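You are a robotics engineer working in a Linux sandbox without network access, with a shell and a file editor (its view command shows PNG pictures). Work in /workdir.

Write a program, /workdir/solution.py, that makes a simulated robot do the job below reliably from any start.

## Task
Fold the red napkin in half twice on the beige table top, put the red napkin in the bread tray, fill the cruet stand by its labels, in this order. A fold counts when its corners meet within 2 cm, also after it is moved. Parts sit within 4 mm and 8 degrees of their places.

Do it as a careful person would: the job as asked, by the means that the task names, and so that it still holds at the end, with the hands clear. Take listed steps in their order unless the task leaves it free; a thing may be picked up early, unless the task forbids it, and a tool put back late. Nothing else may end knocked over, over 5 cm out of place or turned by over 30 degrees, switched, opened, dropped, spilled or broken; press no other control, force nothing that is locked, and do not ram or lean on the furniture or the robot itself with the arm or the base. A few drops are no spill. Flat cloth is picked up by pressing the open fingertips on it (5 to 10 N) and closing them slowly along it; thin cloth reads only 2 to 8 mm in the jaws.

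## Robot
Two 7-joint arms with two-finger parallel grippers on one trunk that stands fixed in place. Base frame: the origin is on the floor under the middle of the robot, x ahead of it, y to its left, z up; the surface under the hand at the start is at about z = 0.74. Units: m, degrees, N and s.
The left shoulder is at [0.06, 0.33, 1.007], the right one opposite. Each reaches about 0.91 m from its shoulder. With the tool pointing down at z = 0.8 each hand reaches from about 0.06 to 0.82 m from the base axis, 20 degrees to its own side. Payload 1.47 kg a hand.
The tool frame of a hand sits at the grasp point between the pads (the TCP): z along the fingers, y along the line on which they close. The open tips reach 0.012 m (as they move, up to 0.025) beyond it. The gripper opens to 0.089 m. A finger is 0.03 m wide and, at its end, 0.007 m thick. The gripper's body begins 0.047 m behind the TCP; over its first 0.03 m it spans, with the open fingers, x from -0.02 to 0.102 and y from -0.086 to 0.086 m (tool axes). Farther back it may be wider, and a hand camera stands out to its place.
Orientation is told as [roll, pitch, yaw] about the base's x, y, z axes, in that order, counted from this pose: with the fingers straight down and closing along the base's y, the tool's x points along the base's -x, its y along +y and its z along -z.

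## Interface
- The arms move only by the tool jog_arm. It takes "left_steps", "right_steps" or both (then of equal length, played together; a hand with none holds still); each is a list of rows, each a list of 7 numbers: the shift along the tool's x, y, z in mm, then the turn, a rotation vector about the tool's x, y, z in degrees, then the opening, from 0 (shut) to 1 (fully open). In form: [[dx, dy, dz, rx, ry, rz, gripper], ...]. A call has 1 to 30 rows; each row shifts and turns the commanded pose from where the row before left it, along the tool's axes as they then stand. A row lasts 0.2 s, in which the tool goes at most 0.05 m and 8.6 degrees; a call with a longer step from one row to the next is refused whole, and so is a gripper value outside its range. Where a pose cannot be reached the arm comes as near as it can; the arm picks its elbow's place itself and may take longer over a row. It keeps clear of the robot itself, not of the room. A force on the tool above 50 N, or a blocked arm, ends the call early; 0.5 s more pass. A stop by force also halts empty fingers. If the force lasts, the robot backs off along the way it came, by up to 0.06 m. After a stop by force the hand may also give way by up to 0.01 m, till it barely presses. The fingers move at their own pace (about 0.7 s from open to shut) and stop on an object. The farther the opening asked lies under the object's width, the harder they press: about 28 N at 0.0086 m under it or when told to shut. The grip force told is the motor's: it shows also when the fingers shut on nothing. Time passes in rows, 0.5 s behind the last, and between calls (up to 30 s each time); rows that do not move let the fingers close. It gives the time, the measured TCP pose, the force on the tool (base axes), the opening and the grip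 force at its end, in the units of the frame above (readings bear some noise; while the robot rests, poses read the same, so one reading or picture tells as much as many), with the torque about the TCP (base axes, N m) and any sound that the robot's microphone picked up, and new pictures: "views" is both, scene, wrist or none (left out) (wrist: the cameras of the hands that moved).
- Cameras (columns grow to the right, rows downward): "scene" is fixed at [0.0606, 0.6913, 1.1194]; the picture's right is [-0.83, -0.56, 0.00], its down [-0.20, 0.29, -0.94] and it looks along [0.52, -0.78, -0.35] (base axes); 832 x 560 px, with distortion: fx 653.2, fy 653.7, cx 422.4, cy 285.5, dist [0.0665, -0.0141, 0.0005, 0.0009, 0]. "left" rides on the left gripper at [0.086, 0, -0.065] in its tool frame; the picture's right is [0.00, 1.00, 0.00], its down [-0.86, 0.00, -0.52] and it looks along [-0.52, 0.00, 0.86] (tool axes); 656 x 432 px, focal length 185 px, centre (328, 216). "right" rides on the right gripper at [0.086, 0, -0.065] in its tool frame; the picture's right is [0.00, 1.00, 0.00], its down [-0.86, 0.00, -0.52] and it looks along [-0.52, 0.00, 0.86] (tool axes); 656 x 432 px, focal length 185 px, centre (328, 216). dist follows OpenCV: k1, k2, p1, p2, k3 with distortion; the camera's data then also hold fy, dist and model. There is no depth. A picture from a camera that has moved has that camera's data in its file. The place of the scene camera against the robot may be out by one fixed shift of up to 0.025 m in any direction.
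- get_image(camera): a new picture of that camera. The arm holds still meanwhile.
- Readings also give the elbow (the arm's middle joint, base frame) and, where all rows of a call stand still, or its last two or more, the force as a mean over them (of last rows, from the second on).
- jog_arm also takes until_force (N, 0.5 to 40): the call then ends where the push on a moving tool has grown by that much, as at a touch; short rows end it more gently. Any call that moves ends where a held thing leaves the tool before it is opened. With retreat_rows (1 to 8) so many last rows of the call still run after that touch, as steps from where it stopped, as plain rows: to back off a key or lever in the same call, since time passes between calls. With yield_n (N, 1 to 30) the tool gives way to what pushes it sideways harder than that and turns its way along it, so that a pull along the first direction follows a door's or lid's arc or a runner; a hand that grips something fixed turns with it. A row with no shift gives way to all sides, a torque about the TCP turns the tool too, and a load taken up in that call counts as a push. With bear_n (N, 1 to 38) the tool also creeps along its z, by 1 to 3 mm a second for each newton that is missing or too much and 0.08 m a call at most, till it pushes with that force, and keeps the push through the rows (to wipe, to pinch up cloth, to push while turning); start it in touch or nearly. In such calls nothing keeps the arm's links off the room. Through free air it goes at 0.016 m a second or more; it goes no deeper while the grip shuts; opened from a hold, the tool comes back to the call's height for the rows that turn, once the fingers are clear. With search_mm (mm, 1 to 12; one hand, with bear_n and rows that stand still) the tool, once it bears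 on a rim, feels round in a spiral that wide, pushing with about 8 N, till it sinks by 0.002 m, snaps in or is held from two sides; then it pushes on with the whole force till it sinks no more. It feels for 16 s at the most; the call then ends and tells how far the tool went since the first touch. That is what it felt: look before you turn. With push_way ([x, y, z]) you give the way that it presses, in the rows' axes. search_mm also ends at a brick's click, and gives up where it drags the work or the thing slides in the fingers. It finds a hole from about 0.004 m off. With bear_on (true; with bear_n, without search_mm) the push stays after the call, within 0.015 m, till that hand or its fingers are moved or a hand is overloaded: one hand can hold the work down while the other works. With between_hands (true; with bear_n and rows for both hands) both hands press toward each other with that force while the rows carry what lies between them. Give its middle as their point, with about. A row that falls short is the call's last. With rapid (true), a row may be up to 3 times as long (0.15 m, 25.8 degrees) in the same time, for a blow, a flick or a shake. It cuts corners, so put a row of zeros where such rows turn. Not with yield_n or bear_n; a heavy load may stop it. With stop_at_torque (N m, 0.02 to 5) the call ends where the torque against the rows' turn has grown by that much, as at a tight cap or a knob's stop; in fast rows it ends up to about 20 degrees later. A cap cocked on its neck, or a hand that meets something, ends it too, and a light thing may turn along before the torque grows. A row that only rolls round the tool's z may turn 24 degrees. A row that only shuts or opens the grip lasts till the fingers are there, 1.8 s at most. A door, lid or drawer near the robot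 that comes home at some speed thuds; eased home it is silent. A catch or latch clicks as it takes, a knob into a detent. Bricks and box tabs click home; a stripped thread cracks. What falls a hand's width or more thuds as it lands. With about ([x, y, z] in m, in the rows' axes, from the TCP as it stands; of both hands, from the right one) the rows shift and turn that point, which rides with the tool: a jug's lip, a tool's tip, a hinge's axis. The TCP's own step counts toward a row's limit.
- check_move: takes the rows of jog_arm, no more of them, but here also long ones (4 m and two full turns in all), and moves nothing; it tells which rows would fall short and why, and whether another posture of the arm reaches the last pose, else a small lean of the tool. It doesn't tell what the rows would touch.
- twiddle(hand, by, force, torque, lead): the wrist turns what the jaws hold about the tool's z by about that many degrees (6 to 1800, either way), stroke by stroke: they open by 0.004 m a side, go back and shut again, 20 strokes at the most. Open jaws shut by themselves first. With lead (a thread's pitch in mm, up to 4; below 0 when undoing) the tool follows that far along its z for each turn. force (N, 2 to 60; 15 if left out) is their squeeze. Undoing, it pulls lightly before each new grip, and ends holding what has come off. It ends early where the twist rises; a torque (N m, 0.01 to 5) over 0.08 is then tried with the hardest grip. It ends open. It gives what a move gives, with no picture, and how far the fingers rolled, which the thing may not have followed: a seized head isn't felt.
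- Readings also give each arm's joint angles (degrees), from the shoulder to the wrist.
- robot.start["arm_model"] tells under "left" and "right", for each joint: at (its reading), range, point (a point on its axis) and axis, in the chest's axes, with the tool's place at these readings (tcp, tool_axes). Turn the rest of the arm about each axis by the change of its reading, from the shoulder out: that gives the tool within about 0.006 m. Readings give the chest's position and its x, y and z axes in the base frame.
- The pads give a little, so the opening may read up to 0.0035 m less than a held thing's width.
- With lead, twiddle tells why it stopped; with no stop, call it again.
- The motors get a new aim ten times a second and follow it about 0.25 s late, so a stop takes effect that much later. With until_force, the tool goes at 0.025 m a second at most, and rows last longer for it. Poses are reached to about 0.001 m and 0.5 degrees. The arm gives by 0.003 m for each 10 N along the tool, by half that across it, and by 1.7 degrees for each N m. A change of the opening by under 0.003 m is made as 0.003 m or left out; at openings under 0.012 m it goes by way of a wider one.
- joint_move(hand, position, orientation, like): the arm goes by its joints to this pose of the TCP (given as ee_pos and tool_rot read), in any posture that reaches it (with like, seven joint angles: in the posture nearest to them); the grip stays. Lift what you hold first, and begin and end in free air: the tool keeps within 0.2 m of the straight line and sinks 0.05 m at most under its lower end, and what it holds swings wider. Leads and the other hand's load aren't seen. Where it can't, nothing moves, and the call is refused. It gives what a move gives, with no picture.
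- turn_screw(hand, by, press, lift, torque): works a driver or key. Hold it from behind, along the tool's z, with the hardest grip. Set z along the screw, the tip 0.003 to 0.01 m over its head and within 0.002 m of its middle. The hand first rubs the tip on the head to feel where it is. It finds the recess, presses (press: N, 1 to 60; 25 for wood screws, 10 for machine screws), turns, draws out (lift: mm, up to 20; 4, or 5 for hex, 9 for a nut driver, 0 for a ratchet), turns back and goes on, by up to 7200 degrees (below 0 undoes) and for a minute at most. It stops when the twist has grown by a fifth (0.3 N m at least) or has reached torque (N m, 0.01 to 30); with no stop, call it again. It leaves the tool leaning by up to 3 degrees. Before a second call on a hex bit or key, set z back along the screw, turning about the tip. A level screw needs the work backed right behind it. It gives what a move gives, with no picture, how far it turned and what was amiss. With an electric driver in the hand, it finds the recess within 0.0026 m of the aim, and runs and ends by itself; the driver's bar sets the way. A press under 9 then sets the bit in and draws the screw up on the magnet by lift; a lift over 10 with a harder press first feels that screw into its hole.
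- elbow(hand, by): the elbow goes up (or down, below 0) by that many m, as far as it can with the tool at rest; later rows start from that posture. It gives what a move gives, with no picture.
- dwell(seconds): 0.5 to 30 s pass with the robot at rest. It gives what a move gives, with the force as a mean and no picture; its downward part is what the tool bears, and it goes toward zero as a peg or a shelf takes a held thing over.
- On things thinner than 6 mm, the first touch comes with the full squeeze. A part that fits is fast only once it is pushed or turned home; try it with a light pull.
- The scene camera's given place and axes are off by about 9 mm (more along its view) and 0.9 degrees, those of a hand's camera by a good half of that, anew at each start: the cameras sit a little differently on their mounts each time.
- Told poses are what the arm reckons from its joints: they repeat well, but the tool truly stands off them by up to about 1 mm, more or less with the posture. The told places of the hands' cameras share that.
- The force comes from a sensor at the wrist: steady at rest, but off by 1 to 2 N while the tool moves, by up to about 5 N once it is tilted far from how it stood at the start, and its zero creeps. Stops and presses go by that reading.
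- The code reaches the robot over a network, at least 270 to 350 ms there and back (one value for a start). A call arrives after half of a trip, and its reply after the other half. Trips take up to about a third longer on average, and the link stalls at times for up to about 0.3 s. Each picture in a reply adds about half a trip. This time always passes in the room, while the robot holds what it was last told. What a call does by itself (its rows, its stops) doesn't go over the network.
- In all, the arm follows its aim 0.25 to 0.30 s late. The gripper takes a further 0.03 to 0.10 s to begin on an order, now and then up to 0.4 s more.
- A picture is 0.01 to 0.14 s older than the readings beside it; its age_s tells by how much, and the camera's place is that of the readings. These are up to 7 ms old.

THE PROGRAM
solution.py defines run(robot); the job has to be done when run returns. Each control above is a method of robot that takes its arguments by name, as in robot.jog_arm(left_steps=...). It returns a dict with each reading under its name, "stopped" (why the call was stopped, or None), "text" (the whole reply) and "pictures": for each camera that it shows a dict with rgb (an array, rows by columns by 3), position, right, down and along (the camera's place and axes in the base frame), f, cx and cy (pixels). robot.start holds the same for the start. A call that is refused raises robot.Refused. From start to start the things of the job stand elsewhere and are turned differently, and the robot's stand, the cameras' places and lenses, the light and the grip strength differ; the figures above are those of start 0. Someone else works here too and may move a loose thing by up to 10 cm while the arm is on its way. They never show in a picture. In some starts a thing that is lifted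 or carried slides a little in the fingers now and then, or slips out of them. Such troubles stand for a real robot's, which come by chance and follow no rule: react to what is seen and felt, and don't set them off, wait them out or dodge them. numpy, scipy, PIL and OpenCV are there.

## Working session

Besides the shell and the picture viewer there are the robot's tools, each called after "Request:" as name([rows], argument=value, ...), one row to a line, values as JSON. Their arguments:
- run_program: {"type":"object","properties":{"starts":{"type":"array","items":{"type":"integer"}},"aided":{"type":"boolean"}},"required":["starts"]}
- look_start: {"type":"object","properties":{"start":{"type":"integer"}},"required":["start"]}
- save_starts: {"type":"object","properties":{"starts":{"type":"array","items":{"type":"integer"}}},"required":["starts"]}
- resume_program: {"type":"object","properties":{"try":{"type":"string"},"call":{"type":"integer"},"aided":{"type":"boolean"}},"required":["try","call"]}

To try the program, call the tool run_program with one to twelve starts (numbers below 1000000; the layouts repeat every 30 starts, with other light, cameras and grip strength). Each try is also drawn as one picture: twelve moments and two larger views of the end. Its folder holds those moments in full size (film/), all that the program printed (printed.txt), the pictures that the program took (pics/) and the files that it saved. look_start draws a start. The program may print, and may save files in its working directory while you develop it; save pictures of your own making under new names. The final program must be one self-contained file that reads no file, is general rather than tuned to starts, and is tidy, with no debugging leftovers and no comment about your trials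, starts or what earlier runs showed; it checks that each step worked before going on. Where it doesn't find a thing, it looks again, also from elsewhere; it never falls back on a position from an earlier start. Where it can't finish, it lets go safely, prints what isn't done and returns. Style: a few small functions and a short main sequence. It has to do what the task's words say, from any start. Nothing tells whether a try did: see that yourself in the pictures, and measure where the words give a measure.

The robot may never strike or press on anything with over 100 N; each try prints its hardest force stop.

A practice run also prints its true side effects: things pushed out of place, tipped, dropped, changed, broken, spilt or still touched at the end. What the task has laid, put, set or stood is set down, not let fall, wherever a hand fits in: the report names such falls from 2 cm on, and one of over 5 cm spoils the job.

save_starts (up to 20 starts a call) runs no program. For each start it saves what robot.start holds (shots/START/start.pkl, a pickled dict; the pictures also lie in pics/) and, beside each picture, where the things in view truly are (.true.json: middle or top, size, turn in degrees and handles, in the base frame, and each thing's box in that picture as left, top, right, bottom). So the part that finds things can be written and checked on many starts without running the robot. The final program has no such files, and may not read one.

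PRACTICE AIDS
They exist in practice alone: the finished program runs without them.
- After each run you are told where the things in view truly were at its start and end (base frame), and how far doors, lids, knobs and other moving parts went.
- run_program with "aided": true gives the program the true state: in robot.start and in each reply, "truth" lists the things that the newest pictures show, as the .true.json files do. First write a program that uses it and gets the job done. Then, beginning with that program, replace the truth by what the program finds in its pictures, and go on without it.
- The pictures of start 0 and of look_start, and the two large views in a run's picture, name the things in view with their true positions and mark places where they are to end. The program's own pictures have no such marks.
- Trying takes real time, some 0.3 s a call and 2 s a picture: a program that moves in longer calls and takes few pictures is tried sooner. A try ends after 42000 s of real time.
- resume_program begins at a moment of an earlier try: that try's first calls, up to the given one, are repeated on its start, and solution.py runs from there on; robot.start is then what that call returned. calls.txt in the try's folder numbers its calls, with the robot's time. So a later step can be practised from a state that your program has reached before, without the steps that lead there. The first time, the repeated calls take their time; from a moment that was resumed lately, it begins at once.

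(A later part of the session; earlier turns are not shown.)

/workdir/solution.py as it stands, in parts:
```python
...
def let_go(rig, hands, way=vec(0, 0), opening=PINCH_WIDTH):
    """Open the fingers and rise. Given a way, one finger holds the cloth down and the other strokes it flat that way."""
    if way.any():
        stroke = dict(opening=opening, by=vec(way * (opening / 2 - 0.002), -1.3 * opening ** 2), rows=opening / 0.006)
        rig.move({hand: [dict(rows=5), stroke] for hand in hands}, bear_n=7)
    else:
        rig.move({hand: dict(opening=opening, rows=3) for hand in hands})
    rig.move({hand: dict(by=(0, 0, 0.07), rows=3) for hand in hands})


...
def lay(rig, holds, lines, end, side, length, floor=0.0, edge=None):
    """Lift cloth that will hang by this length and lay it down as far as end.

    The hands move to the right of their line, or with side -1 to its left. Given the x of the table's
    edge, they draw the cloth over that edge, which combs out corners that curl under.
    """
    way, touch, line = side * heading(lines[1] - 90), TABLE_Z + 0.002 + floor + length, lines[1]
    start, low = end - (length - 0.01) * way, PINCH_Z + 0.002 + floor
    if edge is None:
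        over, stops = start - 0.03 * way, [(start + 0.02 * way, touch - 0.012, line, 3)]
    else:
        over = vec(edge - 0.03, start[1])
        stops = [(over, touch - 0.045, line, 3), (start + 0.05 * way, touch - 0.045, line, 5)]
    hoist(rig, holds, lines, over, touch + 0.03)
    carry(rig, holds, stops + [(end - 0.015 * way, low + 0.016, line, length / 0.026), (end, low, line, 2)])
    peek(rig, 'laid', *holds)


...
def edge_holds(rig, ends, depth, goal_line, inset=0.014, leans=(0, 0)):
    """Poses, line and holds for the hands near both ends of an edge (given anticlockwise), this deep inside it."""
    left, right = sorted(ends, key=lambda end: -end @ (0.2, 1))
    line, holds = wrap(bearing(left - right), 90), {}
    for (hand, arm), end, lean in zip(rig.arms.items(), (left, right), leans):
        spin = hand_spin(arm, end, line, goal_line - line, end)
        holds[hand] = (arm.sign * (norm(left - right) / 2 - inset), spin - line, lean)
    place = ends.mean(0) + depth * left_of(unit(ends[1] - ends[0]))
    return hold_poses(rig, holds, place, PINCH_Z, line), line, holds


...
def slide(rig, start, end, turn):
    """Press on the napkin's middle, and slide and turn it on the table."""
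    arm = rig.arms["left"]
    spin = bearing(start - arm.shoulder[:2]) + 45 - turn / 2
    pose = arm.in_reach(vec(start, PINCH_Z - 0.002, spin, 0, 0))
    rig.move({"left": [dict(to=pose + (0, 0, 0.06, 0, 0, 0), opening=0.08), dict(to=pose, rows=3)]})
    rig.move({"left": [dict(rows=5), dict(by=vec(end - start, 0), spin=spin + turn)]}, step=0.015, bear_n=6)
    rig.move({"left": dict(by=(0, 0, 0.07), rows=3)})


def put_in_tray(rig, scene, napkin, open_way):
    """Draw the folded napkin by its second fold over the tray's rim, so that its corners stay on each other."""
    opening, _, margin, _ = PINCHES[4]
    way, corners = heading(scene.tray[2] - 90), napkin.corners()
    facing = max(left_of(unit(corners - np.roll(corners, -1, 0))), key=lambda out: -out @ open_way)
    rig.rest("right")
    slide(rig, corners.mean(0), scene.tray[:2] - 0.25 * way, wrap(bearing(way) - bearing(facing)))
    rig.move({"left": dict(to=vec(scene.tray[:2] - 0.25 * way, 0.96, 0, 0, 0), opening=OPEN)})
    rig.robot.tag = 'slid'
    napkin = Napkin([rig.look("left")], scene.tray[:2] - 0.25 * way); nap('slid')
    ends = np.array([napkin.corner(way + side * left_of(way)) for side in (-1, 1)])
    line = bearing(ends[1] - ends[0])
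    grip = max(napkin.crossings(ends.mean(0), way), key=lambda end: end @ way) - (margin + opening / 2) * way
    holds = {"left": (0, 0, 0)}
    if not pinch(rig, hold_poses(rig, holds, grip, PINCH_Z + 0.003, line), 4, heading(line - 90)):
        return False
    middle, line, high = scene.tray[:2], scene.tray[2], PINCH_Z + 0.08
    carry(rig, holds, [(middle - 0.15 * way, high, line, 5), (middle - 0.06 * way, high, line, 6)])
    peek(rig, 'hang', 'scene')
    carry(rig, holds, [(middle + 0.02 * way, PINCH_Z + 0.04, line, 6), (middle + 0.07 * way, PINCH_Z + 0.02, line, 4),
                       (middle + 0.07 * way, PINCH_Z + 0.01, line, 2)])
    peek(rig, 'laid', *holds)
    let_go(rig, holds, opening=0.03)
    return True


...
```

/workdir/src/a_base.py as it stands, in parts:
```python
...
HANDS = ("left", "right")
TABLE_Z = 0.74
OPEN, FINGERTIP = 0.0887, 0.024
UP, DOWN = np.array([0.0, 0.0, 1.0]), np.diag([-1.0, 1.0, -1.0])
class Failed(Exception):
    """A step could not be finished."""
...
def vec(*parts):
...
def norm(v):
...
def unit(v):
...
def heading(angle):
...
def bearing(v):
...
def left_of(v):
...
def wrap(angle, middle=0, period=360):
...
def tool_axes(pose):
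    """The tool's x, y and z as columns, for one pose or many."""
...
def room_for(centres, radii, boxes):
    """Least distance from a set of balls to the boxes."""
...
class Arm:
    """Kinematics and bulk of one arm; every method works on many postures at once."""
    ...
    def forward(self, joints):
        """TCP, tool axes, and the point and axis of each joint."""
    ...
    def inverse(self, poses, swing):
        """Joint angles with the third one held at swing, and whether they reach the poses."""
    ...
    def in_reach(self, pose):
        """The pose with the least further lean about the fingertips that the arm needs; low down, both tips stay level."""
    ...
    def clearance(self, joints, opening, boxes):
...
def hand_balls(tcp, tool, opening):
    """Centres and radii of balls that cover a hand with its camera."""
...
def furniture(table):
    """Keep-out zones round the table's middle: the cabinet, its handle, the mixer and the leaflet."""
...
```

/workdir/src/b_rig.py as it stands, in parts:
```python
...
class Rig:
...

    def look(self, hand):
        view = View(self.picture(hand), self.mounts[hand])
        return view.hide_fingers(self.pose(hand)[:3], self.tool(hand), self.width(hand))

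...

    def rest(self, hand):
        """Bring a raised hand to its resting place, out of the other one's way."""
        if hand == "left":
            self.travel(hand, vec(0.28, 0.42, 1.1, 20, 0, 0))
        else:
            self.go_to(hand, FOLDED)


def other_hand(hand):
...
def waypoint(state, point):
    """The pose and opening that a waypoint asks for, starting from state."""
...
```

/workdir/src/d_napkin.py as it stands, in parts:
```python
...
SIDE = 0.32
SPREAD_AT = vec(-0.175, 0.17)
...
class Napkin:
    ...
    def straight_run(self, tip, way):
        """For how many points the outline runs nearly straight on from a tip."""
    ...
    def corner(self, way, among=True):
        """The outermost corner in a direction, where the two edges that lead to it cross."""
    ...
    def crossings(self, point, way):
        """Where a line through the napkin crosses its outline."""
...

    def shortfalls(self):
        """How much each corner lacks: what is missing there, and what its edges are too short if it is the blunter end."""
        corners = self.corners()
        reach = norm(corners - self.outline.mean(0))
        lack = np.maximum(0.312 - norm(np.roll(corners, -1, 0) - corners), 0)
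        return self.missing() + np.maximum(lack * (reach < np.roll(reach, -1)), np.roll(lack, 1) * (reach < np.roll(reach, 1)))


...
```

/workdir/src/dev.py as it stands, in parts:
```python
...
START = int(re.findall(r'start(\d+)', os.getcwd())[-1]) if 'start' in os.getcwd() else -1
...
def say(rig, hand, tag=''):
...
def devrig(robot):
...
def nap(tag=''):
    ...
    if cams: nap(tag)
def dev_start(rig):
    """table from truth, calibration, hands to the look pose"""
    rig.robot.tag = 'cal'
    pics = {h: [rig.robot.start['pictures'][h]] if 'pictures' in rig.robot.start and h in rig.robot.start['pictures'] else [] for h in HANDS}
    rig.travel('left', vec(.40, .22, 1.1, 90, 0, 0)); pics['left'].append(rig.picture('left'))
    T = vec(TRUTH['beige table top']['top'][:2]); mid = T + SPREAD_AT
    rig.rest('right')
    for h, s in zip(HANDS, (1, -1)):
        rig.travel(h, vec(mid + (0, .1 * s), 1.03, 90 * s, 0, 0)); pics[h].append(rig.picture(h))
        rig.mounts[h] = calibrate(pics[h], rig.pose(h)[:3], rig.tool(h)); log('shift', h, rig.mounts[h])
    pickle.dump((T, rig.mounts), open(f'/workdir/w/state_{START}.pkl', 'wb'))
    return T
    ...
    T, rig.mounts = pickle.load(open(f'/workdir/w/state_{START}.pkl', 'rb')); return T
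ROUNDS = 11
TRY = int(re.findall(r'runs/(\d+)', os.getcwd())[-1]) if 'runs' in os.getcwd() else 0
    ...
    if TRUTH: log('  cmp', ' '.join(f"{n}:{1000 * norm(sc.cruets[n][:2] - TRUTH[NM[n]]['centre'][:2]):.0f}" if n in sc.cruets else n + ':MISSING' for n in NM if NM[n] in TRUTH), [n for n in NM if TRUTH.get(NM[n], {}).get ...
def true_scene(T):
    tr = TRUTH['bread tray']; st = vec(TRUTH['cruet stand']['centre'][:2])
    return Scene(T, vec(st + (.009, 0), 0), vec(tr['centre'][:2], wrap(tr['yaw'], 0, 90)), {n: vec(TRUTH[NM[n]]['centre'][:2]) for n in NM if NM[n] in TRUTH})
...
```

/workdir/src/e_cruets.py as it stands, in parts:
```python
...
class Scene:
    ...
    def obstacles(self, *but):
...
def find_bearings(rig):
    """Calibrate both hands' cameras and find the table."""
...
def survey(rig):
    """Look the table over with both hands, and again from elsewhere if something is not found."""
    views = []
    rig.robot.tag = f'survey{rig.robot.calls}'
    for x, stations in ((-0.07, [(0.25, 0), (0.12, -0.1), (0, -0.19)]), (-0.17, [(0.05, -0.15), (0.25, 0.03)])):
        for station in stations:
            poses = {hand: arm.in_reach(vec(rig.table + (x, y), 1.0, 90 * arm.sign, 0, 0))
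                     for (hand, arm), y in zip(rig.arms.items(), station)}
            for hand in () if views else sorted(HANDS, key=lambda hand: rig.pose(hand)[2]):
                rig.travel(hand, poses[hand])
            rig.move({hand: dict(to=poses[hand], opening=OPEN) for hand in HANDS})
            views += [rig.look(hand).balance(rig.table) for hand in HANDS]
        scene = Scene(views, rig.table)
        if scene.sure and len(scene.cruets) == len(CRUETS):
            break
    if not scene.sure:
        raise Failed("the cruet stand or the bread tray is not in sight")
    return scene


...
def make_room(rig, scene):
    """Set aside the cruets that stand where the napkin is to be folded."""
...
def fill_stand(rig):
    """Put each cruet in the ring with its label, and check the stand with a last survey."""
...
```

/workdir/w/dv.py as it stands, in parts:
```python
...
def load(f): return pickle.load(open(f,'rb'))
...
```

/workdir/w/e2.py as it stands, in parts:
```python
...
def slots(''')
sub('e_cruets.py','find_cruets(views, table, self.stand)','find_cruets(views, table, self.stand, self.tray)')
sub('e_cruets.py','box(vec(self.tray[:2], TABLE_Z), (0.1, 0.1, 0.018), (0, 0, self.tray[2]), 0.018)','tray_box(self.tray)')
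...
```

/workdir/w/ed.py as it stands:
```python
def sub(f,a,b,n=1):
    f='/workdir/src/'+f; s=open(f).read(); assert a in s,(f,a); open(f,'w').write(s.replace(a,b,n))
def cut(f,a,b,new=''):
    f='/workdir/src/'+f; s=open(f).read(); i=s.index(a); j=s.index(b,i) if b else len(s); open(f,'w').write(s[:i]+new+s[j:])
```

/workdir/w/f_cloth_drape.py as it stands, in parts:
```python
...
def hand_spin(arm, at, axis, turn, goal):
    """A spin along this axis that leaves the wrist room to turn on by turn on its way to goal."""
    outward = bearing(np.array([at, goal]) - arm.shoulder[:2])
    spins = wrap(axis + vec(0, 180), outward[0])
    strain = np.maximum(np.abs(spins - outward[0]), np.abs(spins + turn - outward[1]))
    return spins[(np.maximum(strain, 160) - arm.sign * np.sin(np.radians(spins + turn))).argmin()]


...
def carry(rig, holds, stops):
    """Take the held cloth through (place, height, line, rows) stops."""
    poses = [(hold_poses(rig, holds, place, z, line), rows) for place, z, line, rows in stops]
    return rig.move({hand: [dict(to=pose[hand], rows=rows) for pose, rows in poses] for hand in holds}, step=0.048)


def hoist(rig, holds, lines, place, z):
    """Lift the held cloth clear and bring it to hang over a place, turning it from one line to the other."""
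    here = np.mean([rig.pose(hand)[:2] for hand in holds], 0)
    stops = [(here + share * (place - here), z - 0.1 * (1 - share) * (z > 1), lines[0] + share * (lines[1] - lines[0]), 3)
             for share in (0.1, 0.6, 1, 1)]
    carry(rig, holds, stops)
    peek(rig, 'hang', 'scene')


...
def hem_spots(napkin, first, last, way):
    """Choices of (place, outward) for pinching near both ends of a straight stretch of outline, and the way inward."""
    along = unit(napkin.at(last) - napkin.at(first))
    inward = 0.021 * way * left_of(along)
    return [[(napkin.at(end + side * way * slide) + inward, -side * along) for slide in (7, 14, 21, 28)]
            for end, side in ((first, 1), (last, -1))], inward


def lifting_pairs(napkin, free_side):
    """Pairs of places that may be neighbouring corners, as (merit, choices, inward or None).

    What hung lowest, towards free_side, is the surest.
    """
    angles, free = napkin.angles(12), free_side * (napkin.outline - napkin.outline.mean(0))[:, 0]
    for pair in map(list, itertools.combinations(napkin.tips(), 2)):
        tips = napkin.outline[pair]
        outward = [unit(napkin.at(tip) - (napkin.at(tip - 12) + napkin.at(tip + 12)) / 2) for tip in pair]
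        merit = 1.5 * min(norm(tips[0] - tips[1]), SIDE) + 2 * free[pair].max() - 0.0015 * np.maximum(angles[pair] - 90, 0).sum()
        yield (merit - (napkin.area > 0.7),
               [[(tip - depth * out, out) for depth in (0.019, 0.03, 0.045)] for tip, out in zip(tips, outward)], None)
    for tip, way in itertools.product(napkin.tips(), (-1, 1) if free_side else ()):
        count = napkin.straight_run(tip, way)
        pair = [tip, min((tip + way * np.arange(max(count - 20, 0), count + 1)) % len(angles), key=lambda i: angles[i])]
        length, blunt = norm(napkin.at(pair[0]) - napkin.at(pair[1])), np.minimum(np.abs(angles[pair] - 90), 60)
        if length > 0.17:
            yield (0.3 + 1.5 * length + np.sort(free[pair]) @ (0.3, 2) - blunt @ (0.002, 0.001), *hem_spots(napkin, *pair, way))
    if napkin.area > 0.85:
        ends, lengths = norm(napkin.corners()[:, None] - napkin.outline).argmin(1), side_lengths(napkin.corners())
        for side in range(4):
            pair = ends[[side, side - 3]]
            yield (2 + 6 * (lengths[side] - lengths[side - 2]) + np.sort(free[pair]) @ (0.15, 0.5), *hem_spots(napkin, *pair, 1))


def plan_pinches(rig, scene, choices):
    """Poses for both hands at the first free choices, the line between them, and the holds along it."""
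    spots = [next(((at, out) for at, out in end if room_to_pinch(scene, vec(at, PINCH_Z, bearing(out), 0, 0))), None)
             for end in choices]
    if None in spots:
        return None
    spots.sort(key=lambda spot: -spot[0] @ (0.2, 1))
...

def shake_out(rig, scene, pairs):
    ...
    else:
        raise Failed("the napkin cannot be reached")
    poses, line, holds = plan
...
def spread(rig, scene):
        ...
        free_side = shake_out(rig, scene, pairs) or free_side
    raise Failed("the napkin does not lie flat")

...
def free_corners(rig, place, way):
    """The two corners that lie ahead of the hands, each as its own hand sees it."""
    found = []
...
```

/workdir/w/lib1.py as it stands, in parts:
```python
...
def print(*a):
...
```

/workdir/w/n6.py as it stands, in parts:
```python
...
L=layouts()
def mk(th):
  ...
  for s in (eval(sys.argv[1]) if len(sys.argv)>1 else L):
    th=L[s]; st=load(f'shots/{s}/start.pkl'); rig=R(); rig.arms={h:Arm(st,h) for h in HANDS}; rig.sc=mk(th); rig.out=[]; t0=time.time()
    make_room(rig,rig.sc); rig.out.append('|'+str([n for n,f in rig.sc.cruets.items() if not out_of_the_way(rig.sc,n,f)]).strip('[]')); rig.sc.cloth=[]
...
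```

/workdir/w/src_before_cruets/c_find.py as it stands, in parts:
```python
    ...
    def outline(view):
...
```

```bash
cd /workdir; cp -r src w/src_before_030; cat > src/f_cloth.py <<'EOF'


# ---------------------------------------------------------------- handling cloth
# A hold is (offset, spin, lean): a hand's place, spin and lean along the line that the hands share.

PINCH_WIDTH, PINCH_Z, HEM_DEPTH = 0.04, 0.767, 0.021
STILL = vec(0, 0)


def hold_poses(rig, holds, place, z, line):
    return {hand: rig.arms[hand].in_reach(vec(place + offset * heading(line), z, line + spin, lean * heading(line)))
            for hand, (offset, spin, lean) in holds.items()}


def widened(holds, by):
    return {hand: (offset + by / 2 * np.sign(offset), spin, lean) for hand, (offset, spin, lean) in holds.items()}


def hand_spin(arm, at, axis, turn, goal):
    """A spin along this axis that leaves the wrist room to turn on by turn on its way to goal."""
    outward = bearing(np.array([at, goal]) - arm.shoulder[:2])
    spins = wrap(axis + vec(0, 180), outward[0])
    strain = np.maximum(np.abs(spins - outward[0]), np.abs(spins + turn - outward[1]))
    return spins[(np.maximum(strain, 160) - arm.sign * np.sin(np.radians(spins + turn))).argmin()]


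def room_to_pinch(scene, pose):
    """Whether both fingertips would rest on the table there, clear of all else."""
    if abs(tool_axes(pose)[2, 1]) > 0.08 or pose[0] < scene.table[0] - 0.36 or pose[1] > scene.table[1] + 0.345:
        return False
    return room_for(*hand_balls(pose[:3] - 0.005 * UP, tool_axes(pose), PINCH_WIDTH), scene.obstacles()) > 0.003


def hands_apart(poses):
    (left, radii), (right, _) = (hand_balls(pose[:3], tool_axes(pose), PINCH_WIDTH) for pose in poses.values())
    return (norm(left[:, None] - right) - radii[:, None] - radii).min() > 0.02


def touch_down(rig, poses, opening):
    """Bring the fingertips from above to just over the table; rises again if something is in the way."""
    stopped = rig.move({hand: [dict(to=pose + (0, 0, 0.08, 0, 0, 0), opening=opening), dict(to=pose, rows=3)]
                        for hand, pose in poses.items()}, step=0.048)
    if stopped:
        rig.move({hand: dict(by=(0, 0, 0.06)) for hand in poses})
    return not stopped


def pinch(rig, poses, outward=STILL, force=7, opening=PINCH_WIDTH):
    """Pinch up the cloth at each hand's pose and lift it a little; lets go again unless all hands hold some.

    At an edge that faces outward the inner finger stands still, so that the rest of the cloth stays put.
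    """
    if not touch_down(rig, poses, opening):
        return False
    for _ in range(3):
        if (gap := max(map(rig.width, poses))) > 0.015:
            rig.opening.update(dict.fromkeys(poses, gap))
            shut = dict(opening=0, by=vec(outward * (0.003 - gap / 2), 0), rows=gap / (0.004 if outward.any() else 0.007))
            rig.move({hand: [dict(rows=5), shut] for hand in poses}, bear_n=force)
    rig.move({hand: dict(by=(0, 0, 0.02)) for hand in poses})
    peek(rig, 'pinched')
    if holds_cloth(rig, poses):
        return True
    rig.move({hand: dict(z=pose[2] + 0.004) for hand, pose in poses.items()})
    let_go(rig, poses, outward, opening)
    return False


def holds_cloth(rig, hands):
    return all(0.0006 < rig.width(hand) < 0.02 for hand in hands)


def let_go(rig, hands, way=STILL, opening=PINCH_WIDTH):
    """Open the fingers and rise. Given a way, one finger holds the cloth down and the other strokes it flat that way."""
    if way.any():
        stroke = dict(opening=opening, by=vec(way * (opening / 2 - 0.002), -1.3 * opening ** 2), rows=opening / 0.006)
        rig.move({hand: [dict(rows=5), stroke] for hand in hands}, bear_n=7)
    else:
        rig.move({hand: dict(opening=opening, rows=3) for hand in hands})
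    rig.move({hand: dict(by=(0, 0, 0.07), rows=3) for hand in hands})


def carry(rig, holds, stops):
    """Take the held cloth through (place, height, line, rows) stops."""
    poses = [(hold_poses(rig, holds, place, z, line), rows) for place, z, line, rows in stops]
    return rig.move({hand: [dict(to=pose[hand], rows=rows) for pose, rows in poses] for hand in holds}, step=0.048)


def hoist(rig, holds, lines, place, z):
    """Lift the held cloth clear and bring it to hang over a place, turning it from one line to the other."""
    here = np.mean([rig.pose(hand)[:2] for hand in holds], 0)
    carry(rig, holds, [(here + share * (place - here), z - 0.1 * (1 - share) * (z > 1), np.interp(share, (0, 1), lines), 3)
                       for share in (0.1, 0.6, 1, 1)])
    peek(rig, 'hang', 'scene')


def lay(rig, holds, lines, end, side, length):
    """Lift cloth that will hang by this length and lay it down as far as end.

    The hands move to the right of their line, or with side -1 to its left.
    """
    way, touch, line = side * heading(lines[1] - 90), TABLE_Z + 0.002 + length, lines[1]
    start, low = end - (length - 0.01) * way, PINCH_Z + 0.002
    hoist(rig, holds, lines, start - 0.03 * way, touch + 0.03)
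    carry(rig, holds, [(start + 0.02 * way, touch - 0.012, line, 3), (end - 0.015 * way, low + 0.016, line, length / 0.026),
                       (end, low, line, 2)])
    peek(rig, 'laid')


# ---------------------------------------------------------------- spreading the napkin

def hem_spots(napkin, first, last, way):
    """Choices of (place, outward) for pinching near both ends of a straight stretch of outline, and the way inward."""
    along = unit(napkin.at(last) - napkin.at(first))
    inward = HEM_DEPTH * way * left_of(along)
    return [[(napkin.at(end + side * way * slide) + inward, -side * along) for slide in (7, 14, 21, 28)]
            for end, side in ((first, 1), (last, -1))], inward


def lifting_pairs(napkin, free_side, turn):
    """Pairs of places that may be neighbouring corners, as (merit, choices, inward or None).

    What hung lowest, towards free_side, is the surest; with turn, the right edge comes first.
    """
    angles, free = napkin.angles(12), free_side * (napkin.outline - napkin.outline.mean(0))[:, 0]
    for pair in map(list, itertools.combinations(napkin.tips(), 2)):
        tips = napkin.outline[pair]
        outward = [unit(napkin.at(tip) - (napkin.at(tip - 12) + napkin.at(tip + 12)) / 2) for tip in pair]
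        merit = 1.5 * min(norm(tips[0] - tips[1]), SIDE) + 2 * free[pair].max() - 0.0015 * np.maximum(angles[pair] - 90, 0).sum()
        yield (merit - (napkin.area > 0.7),
               [[(tip - depth * out, out) for depth in (0.019, 0.03, 0.045)] for tip, out in zip(tips, outward)], None)
    for tip, way in itertools.product(napkin.tips(), (-1, 1) if free_side else ()):
        count = napkin.straight_run(tip, way)
        pair = [tip, min((tip + way * np.arange(max(count - 20, 0), count + 1)) % len(angles), key=lambda i: angles[i])]
        length, blunt = norm(napkin.at(pair[0]) - napkin.at(pair[1])), np.minimum(np.abs(angles[pair] - 90), 60)
        if length > 0.17:
            yield (0.3 + 1.5 * length + np.sort(free[pair]) @ (0.3, 2) - blunt @ (0.002, 0.001), *hem_spots(napkin, *pair, way))
    if napkin.area > 0.85:
        ends, flaws = norm(napkin.corners()[:, None] - napkin.outline).argmin(1), napkin.flaws()
        for side, liking in enumerate((0.03 if turn else -0.007, 0.008 * free_side, -0.1, -0.008 * free_side)):
            yield 2 + liking - flaws[side], *hem_spots(napkin, *ends[[side, side - 3]], 1)


def plan_pinches(rig, scene, choices):
    """Poses for both hands at the first free choices, the line between them, and the holds along it."""
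    spots = [next(((at, out) for at, out in end if room_to_pinch(scene, vec(at, PINCH_Z, bearing(out), 0, 0))), None)
             for end in choices]
    if None in spots:
        return None
    spots.sort(key=lambda spot: -spot[0] @ (0.2, 1))
    across = spots[0][0] - spots[1][0]
    line, poses, holds = wrap(bearing(across), 90), {}, {}
    for (hand, arm), (at, out) in zip(rig.arms.items(), spots):
        turn, offset = wrap(90 * arm.sign - bearing(out), 90 - line), arm.sign * (norm(across) / 2 + 0.003)
        spin = hand_spin(arm, at, bearing(out), turn, scene.table + SPREAD_AT + (-0.15, offset))
        poses[hand], holds[hand] = arm.in_reach(vec(at, PINCH_Z, spin, 0, 0)), (offset, spin + turn - 90, 0)
    if all(room_to_pinch(scene, pose) for pose in poses.values()) and hands_apart(poses):
        if hands_apart(hold_poses(rig, holds, scene.table + SPREAD_AT, 1, 90)):
            return poses, line, holds
    return None


def lay_out(rig, scene, holds, line, free_side):
    """Lay the napkin, held by a hem, flat with its free edge far from the robot (1) or near it (-1)."""
    lay(rig, holds, (line, 90), scene.table + SPREAD_AT - (0.124 * free_side, 0), -free_side, SIDE - 0.02)
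    let_go(rig, holds, vec(-free_side, 0))
    return free_side


def shake_out(rig, scene, poses, line, holds, inward):
    """Lift the napkin by two places, let it hang and lay it out; returns the side of its free edge."""
    log('pair', inward is not None, False, poses['left'].round(2), poses['right'].round(2))
    if not pinch(rig, poses, STILL if inward is None else -unit(inward)):
        return None
    if inward is not None:
        return lay_out(rig, scene, holds, line, np.sign(heading(line - 90) @ inward))
    middle = scene.table + SPREAD_AT
    carry(rig, widened(holds, 0.04), [(middle + (0, 0.04), 1.0, 90, 1)])
    rig.move({"right": dict(to=vec(middle[0], rig.pose("left")[1] - 0.37))}, until_force=2.5)
    span = min(rig.pose("left")[1] - rig.pose("right")[1] - 0.01, 0.3)
    lay(rig, widened(holds, span - 2 * holds["left"][0]), (90, 90), middle - (0.11, 0), -1, 0.25)
    let_go(rig, holds)
    return 1


def fetch(rig, scene, napkin):
    """With one hand, draw a napkin that two hands cannot get at into the open."""
    log('pair F F')
    middle, arm = scene.table + SPREAD_AT, rig.arms["left"]
    spots = napkin.outline[::5] + 0.025 * left_of(unit(np.roll(napkin.outline, -3, 0) - np.roll(napkin.outline, 3, 0)))[::5]
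    for spot, spin in itertools.product(sorted(spots, key=lambda spot: norm(spot - middle + (0.1, -0.1))), (0, 45, -45, 90)):
        if room_to_pinch(scene, vec(spot, PINCH_Z, spin, 0, 0)):
            if room_to_pinch(scene, pose := arm.in_reach(vec(spot, PINCH_Z, spin, 0, 0))):
                break
    else:
        raise Failed("the napkin cannot be reached")
    rig.rest("right")
    if pinch(rig, {"left": pose}):
        lay(rig, {"left": (0, spin - 90, 0)}, (90, 90), middle + (-0.07, 0.03), -1, 0.24)
        let_go(rig, ["left"])
    gather(rig, middle)
    return 1


def spread(rig, scene):
    """Work the napkin open until it lies flat."""
    chance, free_side, best, flawed = np.random.default_rng(rig.robot.calls), 0, 0, 0
    for k in range(ROUNDS):
        rig.robot.tag = f'look{k}'
        napkin = look_at_napkin(rig, scene.table + SPREAD_AT)
        log('ROUND', k, 'call', rig.robot.calls, 'area', round(napkin.area, 3), side_lengths(napkin.corners()), napkin.missing()); nap()
        if napkin.area > 0.9 and napkin.flaws().max() < 0.0125:
            return napkin
        doubt, best = 0.08 * (napkin.area < best + 0.03 and napkin.area < 0.8), max(best, napkin.area)
        flawed += napkin.area > 0.85
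        pairs = sorted(lifting_pairs(napkin, free_side, flawed % 3 == 0), key=lambda pair: doubt * chance.normal() - pair[0])
        plan = next(((*plan, inward) for _, choices, inward in pairs if (plan := plan_pinches(rig, scene, choices))), None)
        free_side = (shake_out(rig, scene, *plan) if plan else fetch(rig, scene, napkin)) or free_side
    raise Failed("the napkin does not lie flat")


# ---------------------------------------------------------------- folding the napkin

FOLD_AT, FOLD_LINE = vec(-0.185, 0.18), 25


def edge_holds(rig, ends, depth, goal_line, inset=0.014, leans=(0, 0)):
    """Poses, line and holds for the hands near both ends of an edge (given anticlockwise), this deep inside it."""
    left, right = sorted(ends, key=lambda end: -end @ (0.2, 1))
    line, holds = wrap(bearing(left - right), 90), {}
    for (hand, arm), end, lean in zip(rig.arms.items(), (left, right), leans):
        spin = hand_spin(arm, end, line, goal_line - line, end)
        holds[hand] = (arm.sign * (norm(left - right) / 2 - inset), spin - line, lean)
    place = ends.mean(0) + depth * left_of(unit(ends[1] - ends[0]))
    return hold_poses(rig, holds, place, PINCH_Z, line), line, holds


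def free_corners(rig, place, way):
    """The two corners that lie ahead of the hands, each as its own hand sees it."""
    found = []
    for hand in HANDS:
        napkin = Napkin([rig.look(hand)], place)
        sideways = unit(rig.pose(hand)[:2] - place)
        found.append(napkin.corner(way + sideways, (napkin.outline - place) @ way > 0.045))
    return np.array(found)


def first_fold(rig, scene, napkin):
    """Lift the napkin by a hem, lay its lower half down, and set the held corners on the free ones.

    Returns the way that the hems then face, or None if the napkin is still unfolded.
    """
    for ends in napkin.corners()[[[3, 0], [1, 2], [0, 1]]]:
        poses, line, holds = edge_holds(rig, ends, HEM_DEPTH, FOLD_LINE)
        if all(room_to_pinch(scene, pose) for pose in poses.values()):
            break
    outward = -left_of(unit(ends[1] - ends[0]))
    log('pair', True, False, poses['left'].round(2), poses['right'].round(2))
    if not pinch(rig, poses, outward):
        return None
    side = np.sign(heading(line - 90) @ outward)
    way, taut = side * heading(FOLD_LINE - 90), widened(holds, 0.004)
    hem = scene.table + FOLD_AT + SIDE / 4 * way
    for _ in range(2):
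        hoist(rig, taut, (line, FOLD_LINE), hem + 0.025 * way, PINCH_Z + SIDE)
        carry(rig, taut, [(hem - back * way, PINCH_Z + height, FOLD_LINE, rows) for back, height, rows in
                          ((-0.01, 0.292, 2), (0.06, 0.27, 3), (0.2, 0.143, 7), (0.195, 0.11, 2), (0.14, 0.086, 4))])
        rig.robot.tag = 'half'
        targets, line = free_corners(rig, hem - 0.14 * way, way), FOLD_LINE
        excess = norm(targets[0] - targets[1]) - norm(ends[0] - ends[1])
        log('targets', targets.round(3).tolist(), 'span', round(norm(targets[0] - targets[1]), 3), round(excess, 3), (targets - hem) @ way); nap('half')
        if holds_cloth(rig, holds) and abs(excess) < 0.018 and np.ptp(targets @ way) < 0.025:
            break
    else:
        lay_out(rig, scene, taut, line, -side)
        return None
    line = wrap(bearing(targets[0] - targets[1]), FOLD_LINE)
    way, holds = side * heading(line - 90), widened(holds, min(excess, 0.004))
    end = targets.mean(0) - 0.031 * way
    carry(rig, holds, [(end, PINCH_Z + 0.03, line, 4), (end, PINCH_Z + 0.004, line, 3)])
    peek(rig, 'laid', *holds)
    let_go(rig, holds, way)
    return way


def hem_ends(rig, hand, middle, hem_way):
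    """Both ends of the doubled napkin's hems, as seen by the hand that has pinched their middle."""
    view = rig.look(hand)
    return np.array([Napkin([view], middle + 0.3 * way).corner(hem_way + way) for way in np.outer((-1, 1), left_of(hem_way))])


def lay_doubled(rig, holds, end, line, length):
    """Lift cloth that is pinched along its middle, and draw it down towards the robot as far as end."""
    along, touch = heading(line - 90), PINCH_Z + length
    hoist(rig, holds, (line, line), end + 0.21 * along, touch + 0.03)
    carry(rig, holds, [(end + ahead * along, z, line, rows) for ahead, z, rows in
                       ((0.19, touch, 2), (0.14, touch - 0.015, 2), (0.085, touch - 0.055, 3), (0.015, PINCH_Z + 0.02, 5),
                        (0, PINCH_Z + 0.004, 2))])


def slide(rig, start, end, turn):
    """Press on the napkin's middle, and slide and turn it on the table."""
    arm = rig.arms["left"]
    spin = bearing(start - arm.shoulder[:2]) + 45 - turn / 2
    if touch_down(rig, {"left": arm.in_reach(vec(start, PINCH_Z - 0.002, spin, 0, 0))}, 0.08):
        rig.move({"left": [dict(rows=5), dict(by=vec(end - start, 0), spin=spin + turn)]}, step=0.015, bear_n=6)
        rig.move({"left": dict(by=(0, 0, 0.07), rows=3)})


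def put_in_tray(rig, scene, napkin, open_way, depth=0.024):
    """Draw the folded napkin by its second fold over the tray's rim, so that its corners stay on each other."""
    way, corners = heading(scene.tray[2] - 90), napkin.corners()
    facing = max(left_of(unit(corners - np.roll(corners, -1, 0))), key=lambda out: -out @ open_way)
    rig.rest("right")
    slide(rig, corners.mean(0), scene.tray[:2] - 0.25 * way, wrap(bearing(way) - bearing(facing)))
    rig.move({"left": dict(to=vec(scene.tray[:2] - 0.2 * way, 0.98, 0, 0, 0), opening=OPEN)})
    rig.robot.tag = 'slid'
    views = [rig.look("left")]
    napkin = Napkin(views, scene.tray[:2] - 0.25 * way); nap('slid')
    log('tray', scene.tray, find_tray(views, scene.tray, (0.02, 0.02, 9)))
    ends = np.array([napkin.corner(way + side * left_of(way)) for side in (-1, 1)])
    line = bearing(ends[1] - ends[0])
    grip = max(napkin.crossings(ends.mean(0), way), key=lambda end: end @ way) - depth * way
    holds = {"left": (0, 0, 0)}
    if not pinch(rig, hold_poses(rig, holds, grip, PINCH_Z + 0.003, line), heading(line - 90), 10):
        return False
    peek(rig, 'taken', 'left')
    middle, line, high = scene.tray[:2], scene.tray[2], PINCH_Z + 0.08
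    carry(rig, holds, [(middle - 0.15 * way, high, line, 5), (middle - 0.06 * way, high, line, 6)])
    peek(rig, 'hang', 'scene')
    carry(rig, holds, [(middle + 0.02 * way, PINCH_Z + 0.04, line, 6), (middle + 0.07 * way, PINCH_Z + 0.02, line, 4),
                       (middle + 0.07 * way, PINCH_Z + 0.01, line, 2)])
    peek(rig, 'laid', *holds)
    let_go(rig, holds, opening=0.03)
    return True
EOF
cat > w/e3.py <<'EOF'
exec(open('w/ed.py').read())
cut('d_napkin.py','    def shortfalls',None,'''    def flaws(self):
        """How much the right, far, left and near edges lack, in length and at their corners."""
        missing = self.missing()
        return np.maximum(missing, np.roll(missing, -1)) + np.maximum(0.312 - side_lengths(self.corners()), 0)


def side_lengths(corners):
    return norm(np.roll(corners, -1, 0) - corners)


def lookouts(rig, middle):
    return {hand: arm.in_reach(vec(middle + (0, 0.1 * arm.sign), 1.03, 90 * arm.sign, 0, 0)) for hand, arm in rig.arms.items()}


def gather(rig, middle):
    """Bring both hands, from wherever they are, over the napkin's place."""
    rig.travel_both(lookouts(rig, middle))


def look_at_napkin(rig, middle):
    rig.move({hand: dict(to=pose, opening=OPEN) for hand, pose in lookouts(rig, middle).items()})
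    return Napkin([rig.look(hand) for hand in HANDS], middle)
''')
sub('b_rig.py','    def rest(self','''    def travel_both(self, poses):
        for hand in sorted(HANDS, key=lambda hand: self.pose(hand)[2]):
            self.travel(hand, poses[hand])

    def rest(self''')
sub('e_cruets.py','''            for hand in () if views else sorted(HANDS, key=lambda hand: rig.pose(hand)[2]):
                rig.travel(hand, poses[hand])
''','''            if not views:
                rig.travel_both(poses)
''')
cut('dev.py','def dev_start','ROUNDS')
cut('dev.py','def true_scene','def look(')
sub('dev.py','ROUNDS = 11','ROUNDS = 8')
EOF
python3 w/e3.py
cat > w/x4.py <<'EOF'
def corner_work(rig,sc,holds,hh,hem,along,nip):
    ch=other_hand(hh); arm=rig.arms[hh]; c=rig.pose(ch)[:2]; diag=unit(hem+along)
    let_go(rig,[hh],opening=.03)
    spin=wrap(bearing(diag),90*arm.sign)
    def P(at,z,lean=0): return arm.in_reach(vec(at,z,spin,lean*diag))
    def find(tag):
        rig.move({hh:dict(to=P(c+.2*diag,.86),opening=OPEN)}); rig.robot.tag=tag; v=rig.look(hh); rig.picture('scene'); nap(tag)
        return Napkin([v],c+.1*diag).corner(diag)
    tip=find('freed'); diag=unit(tip-c)
    if touch_down(rig,{hh:P(c+.12*diag,PINCH_Z+.003,-8)},.02):
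        rig.move({hh:[dict(rows=4),dict(by=vec(tip+.012*diag-rig.pose(hh)[:2],0))]},step=.012,bear_n=3); say(rig,hh,'iron')
        rig.move({hh:dict(by=(0,0,.04))})
    tip=find('ironed')
    for k in (0,1) if nip else ():
        if touch_down(rig,{hh:P(tip-.02*diag,PINCH_Z)},.065):
            rig.move({hh:[dict(rows=5),dict(opening=0,rows=9)]},bear_n=5); peek(rig,'nipping',hh)
            if k: rig.move({hh:[dict(opening=max(rig.width(hh)+.003,.005),by=(0,0,.004),rows=5),dict(by=vec(.05*diag,0),rows=6)]})
            let_go(rig,[hh],opening=.03)
        tip=find('nipped%d'%k)
    let_go(rig,[ch],opening=.03)
def second_fold(rig,sc,napkin,hem,opening,nip):
    along = heading(wrap(bearing(hem) + 90, 0, 180))
    near, far = napkin.corner(hem - along), napkin.corner(hem + along)
    along = unit(far - near); hem=left_of(along)*np.sign(left_of(along)@hem); hh=HANDS[hem[1]<0]
    ends = napkin.crossings((near + far) / 2, left_of(along))
    poses, line, holds = edge_holds(rig, ends, 0, bearing(along) + 90, 0.019, (0, 8) if hem[1] > 0 else (-5, 5))
    log('MID',hh,near,far,ends.round(3).tolist(),{h:p.round(3).tolist() for h,p in poses.items()})
    if not pinch(rig,poses,STILL,10,opening): return None
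    rig.robot.tag='mid'; he=hem_ends(rig,hh,(near+far)/2,hem); rig.picture(other_hand(hh)); rig.picture('scene'); nap('mid')
    shrink=norm(far-near)-norm(he[0]-he[1]); log('SHRINK',round(shrink,3),(he-rig.pose(hh)[:2])@np.array([along,hem]).T)
    if shrink<.45*opening:
        rig.move({h:dict(z=PINCH_Z+.004) for h in HANDS}); let_go(rig,HANDS,along,opening); return None
    end=sc.table+FOLD_AT-.075*along; length=.16-opening/2
    global hoist
    plain=hoist
    def shaking(rig,holds,lines,place,z):
        plain(rig,holds,lines,place,z)
        rig.move({h:[dict(by=vec(s*.045*along,0)) for s in (-1,1,-1,1,-1,1)]+[dict(rows=4)] for h in HANDS},step=.049); peek(rig,'shaken','scene')
    for tag,wide in (('A',0),('B',.006),('D',.003)):
        hoist=shaking if tag=='D' else plain
        lay_doubled(rig,widened(holds,wide),end,line,length); peek(rig,'lay'+tag,'left','right','scene')
        if not holds_cloth(rig,HANDS): break
    hoist=plain
    corner_work(rig,sc,holds,hh,hem,along,nip)
    return along
def cloth(rig,sc,k):
    gather(rig,sc.table+SPREAD_AT)
    for _ in range(2):
        hem=first_fold(rig,sc,spread(rig,sc))
        if hem is not None: break
    else: return False
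    n=look(rig,sc,'F1')
    if n.area>.62: return False
    for _ in range(2):
        op=second_fold(rig,sc,n,hem,(.04,.055)[k%2],k%3>0); n=look(rig,sc,'F2')
        if op is not None: break
    else: return False
    ok=put_in_tray(rig,sc,n,op,(.024,.008)[k//2%2])
    rig.move({'left':dict(to=vec(sc.tray[:2]+(0,.03),.95,0,0,0),opening=OPEN)}); peek(rig,'tray','left','scene')
    return True
ORDER=[643,650,635,652,647,630,631,633,639,641,655,632]
def run(robot):
    rig=devrig(robot); spy=rig.robot; done=False
    try:
        spy.tag='cal'; find_bearings(rig)
        sc=make_room(rig,survey(rig)); log('ROOM t',rig.reading['time'])
        done=cloth(rig,sc,ORDER.index(START))
    except Exception: log(traceback.format_exc())
    if not done and time.time()-_t0<4500:
        try:
            rig.move({h:dict(opening=OPEN,z=1.0) for h in HANDS}); fill_stand(rig); log('FILLED t',rig.reading['time'])
        except Exception: log(traceback.format_exc())
EOF
cat > w/n5.py <<'EOF'
# dry run of the cloth steps with a kinematic stand-in
__name__='x'; exec(open('w/n6.py').read())
def log(*a): pass
peek=nap=say=log; START=0; ROUNDS=1
class Fake(Rig):
    calls=0
    def __init__(s,st):
        s.arms={h:Arm(st,h) for h in HANDS}; s.opening=dict.fromkeys(HANDS,OPEN); s.p={}; s.scene=None; s.bad=[]; s.robot=s; s.w=.05
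    def pose(s,h): return s.p[h].copy()
    def rest(s,h): s.p[h]=vec(.141,-.283,1.3,-60,0,0)
    def width(s,h): return s.w
    def travel(s,h,p): s.p[h]=p
    def look(s,h): return None
    picture=look
    def move(s,ways,step=.04,**o):
        ways={h:w if isinstance(w,list) else [w] for h,w in ways.items()}
        for pts in itertools.zip_longest(*ways.values(),fillvalue={}):
            a=dict(s.p)
            if 'opening' in pts[0]: s.w=max(pts[0]['opening'],.004)
            for h,p in zip(ways,pts): s.p[h]=waypoint(vec(s.p[h],0),p)[:6]
            for f in (.5,1):
                P={h:a[h]+f*(s.p[h]-a[h]) for h in HANDS}
                for h in ways:
                    arm=s.arms[h]; q,ok=arm.inverse(P[h][None],0); c=arm.clearance(q,.04,furniture(s.scene.table))[0]
                    e=norm(arm.forward(q)[0][0]-P[h][:3]); c2=room_for(*hand_balls(P[h][:3],tool_axes(P[h]),min(s.w,.088)),s.scene.obstacles())
                    if (not ok[0] and (e>.004 or q[0,3]<22)) or c<0 or c2<0: s.bad.append((h[0],(P[h]-vec(s.scene.table,0,0,0,0)).round(2).tolist(),'q',q[0,[3,5,6]].round().tolist(),'e%.0f c%.0f %.0f'%(1e3*e,1e3*c,1e3*c2)))
                    if P[h][2]<.772 and f==1 and o.get('bear_n') and abs(tool_axes(P[h])[2,1])>.08: s.bad.append((h[0],'unlevel',P[h].round(2).tolist()))
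                (l,r),(rr,_)=(hand_balls(P[h][:3],tool_axes(P[h]),.04) for h in HANDS); g=(norm(l[:,None]-rr)-r[:,None]-r).min()
                if g<.02: s.bad.append(('gap',round(float(g),3),P['left'].round(2).tolist(),P['right'].round(2).tolist()))
Real=Napkin
class Shape(Napkin):
    def __init__(s,c,a,b,turn):
        k=c+np.array([(-a,-b),(a,-b),(a,b),(-a,b),(-a,-b)])/2@np.array([heading(turn),heading(turn+90)])
        s.outline=np.concatenate([np.linspace(p,q,int(norm(p-q)/.002),endpoint=False) for p,q in zip(k,k[1:])]); s.area=a*b/SIDE**2
if len(sys.argv)>2: exec(open('w/%s.py'%sys.argv[2]).read())
def Napkin(*a): return AFTER
def free_corners(rig,place,way):
    u=unit(rig.p['left'][:2]-rig.p['right'][:2]); h=.161
    return np.array([place+.14*way+h*u,place+.14*way-h*u])
def hem_ends(rig,h,mid,hem): return mid+np.outer((-.14,.14),left_of(hem))
def find_tray(v,m,r): return m,1
seen=set()
for s in eval(sys.argv[1]):
    th=L[s]; st=load(f'shots/{s}/start.pkl'); rig=Fake(st); rig.sc=sc=rig.scene=mk(th); rig.out=[]; T=sc.table
    if tuple(T) in seen and len(sys.argv)<4: continue
    seen.add(tuple(T)); make_room(rig,sc)
    def home(): rig.p=lookouts(rig,T+SPREAD_AT)
    def rep(t):
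        if rig.bad: print('  ',t,len(rig.bad),*rig.bad[0], '...',*(rig.bad[-1] if len(rig.bad)>1 else ()))
        rig.bad=[]
    print(s,T,(sc.tray[:2]-T).round(2))
    sq=Shape(T+SPREAD_AT,.322,.322,0); ends=norm(sq.corners()[:,None]-sq.outline).argmin(1)
    for side in (0,1,3):
        ch,inw=hem_spots(sq,*ends[[side,side-3]],1); plan=plan_pinches(rig,sc,ch); home()
        if plan: shake_out(rig,sc,*plan,inw); rig.move({h:dict(to=p) for h,p in lookouts(rig,T+SPREAD_AT).items()}); rep('H%d'%side)
        else: print('   H%d infeasible'%side)
    home(); hem=first_fold(rig,sc,sq); rep('F1'+'LR'[int(hem[1]<0)])
    half=Shape(T+FOLD_AT,.325,.155,FOLD_LINE); AFTER=Shape(T+FOLD_AT,.15,.155,FOLD_LINE)
    home(); op=second_fold(rig,sc,half,hem,.04,1); rep('F2')
    n=AFTER; AFTER=Shape(sc.tray[:2]-.25*heading(sc.tray[2]-90),.155,.15,sc.tray[2]); home(); put_in_tray(rig,sc,n,op); rep('tray')
EOF
sed -i 's/hh=HANDS\[hem\[1\]<0\]/hh=HANDS[int(hem[1]<0)]/' w/x4.py; time python3 w/n5.py 'range(30)' x4
```

```text
0 [ 0.66 -0.05] [-0.23 -0.2 ]
   tray 6 l [-0.23, -0.25, 0.8, 1.0, 7.5, 0.13] q [46.0, 66.0, 65.0] e0 c84 -6 ... l [-0.23, -0.27, 0.78, 1.0, 15.0, 0.26] q [38.0, 65.0, 71.0] e0 c60 -27
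1 [0.66 0.  ] [-0.22 -0.19]
   tray 6 l [-0.22, -0.23, 0.8, 6.0, 0.0, 0.0] q [64.0, 62.0, 62.0] e0 c94 -4 ... l [-0.21, -0.26, 0.78, 6.0, 0.0, 0.0] q [51.0, 66.0, 63.0] e0 c69 -24
2 [0.61 0.05] [-0.21 -0.14]
   H3 1 l [-0.32, 0.32, 0.77, 90.0, 0.0, 0.0] q [175.0, 22.0, 80.0] e9 c13 14 ...
   tray 6 l [-0.22, -0.19, 0.8, -2.0, 0.0, 0.0] q [102.0, 46.0, 52.0] e0 c142 -4 ... l [-0.22, -0.21, 0.78, -2.0, 0.0, 0.0] q [97.0, 46.0, 54.0] e0 c117 -24
5 [ 0.71 -0.05] [-0.19 -0.15]
   tray 6 l [-0.19, -0.19, 0.8, 3.0, 7.49, 0.39] q [39.0, 68.0, 58.0] e0 c134 -6 ... l [-0.19, -0.22, 0.78, 3.0, 14.98, 0.79] q [35.0, 64.0, 65.0] e0 c108 -27
11 [ 0.61 -0.05] [-0.17 -0.2 ]
   tray 6 l [-0.18, -0.24, 0.8, -10.0, 3.94, -0.69] q [44.0, 68.0, 51.0] e0 c90 -5 ... l [-0.18, -0.27, 0.78, -10.0, 7.88, -1.39] q [35.0, 68.0, 55.0] e0 c67 -26
13 [0.56 0.  ] [-0.14 -0.21]
   H3 infeasible
   tray 6 l [-0.14, -0.26, 0.8, 1.0, 0.0, 0.0] q [62.0, 63.0, 60.0] e0 c72 -4 ... l [-0.14, -0.28, 0.78, 1.0, 0.0, 0.0] q [48.0, 67.0, 61.0] e0 c47 -24
15 [0.66 0.05] [-0.23 -0.2 ]
   tray 6 l [-0.24, -0.24, 0.8, -3.0, 0.0, 0.0] q [82.0, 54.0, 52.0] e0 c84 -4 ... l [-0.24, -0.27, 0.78, -3.0, 0.0, 0.0] q [75.0, 55.0, 54.0] e0 c59 -24
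17 [0.71 0.05] [-0.22 -0.18]
   H0 3 r [-0.03, 0.02, 0.77, 90.0, 0.0, 0.0] q [31.0, 74.0, -57.0] e10 c73 22 ... r [-0.03, 0.02, 0.84, 90.0, 0.0, 0.0] q [35.0, 78.0, -57.0] e16 c72 66
   H1 infeasible
   tray 6 l [-0.23, -0.23, 0.8, -2.0, 0.0, 0.0] q [74.0, 58.0, 48.0] e0 c102 -4 ... l [-0.23, -0.25, 0.78, -2.0, 0.0, 0.0] q [66.0, 59.0, 49.0] e0 c77 -24
22 [0.71 0.1 ] [-0.24 -0.13]
   H0 infeasible
   H1 infeasible
   tray 6 l [-0.24, -0.17, 0.8, 0.0, 0.0, 0.0] q [104.0, 45.0, 45.0] e0 c158 -4 ... l [-0.24, -0.2, 0.78, 0.0, 0.0, 0.0] q [99.0, 45.0, 46.0] e0 c133 -24
23 [0.61 0.  ] [-0.22 -0.18]
   H3 2 l [-0.32, 0.32, 0.77, 90.0, 0.0, 0.0] q [175.0, 22.0, 92.0] e15 c14 14 ... l [-0.32, 0.32, 0.8, 90.0, 0.0, 0.0] q [175.0, 34.0, 92.0] e4 c14 14
   tray 6 l [-0.22, -0.23, 0.8, 0.0, 0.0, 0.0] q [79.0, 55.0, 60.0] e0 c100 -4 ... l [-0.22, -0.25, 0.78, 0.0, 0.0, 0.0] q [71.0, 57.0, 61.0] e0 c75 -24
real	1m12.543s
user	1m12.068s
sys	0m0.278s
```

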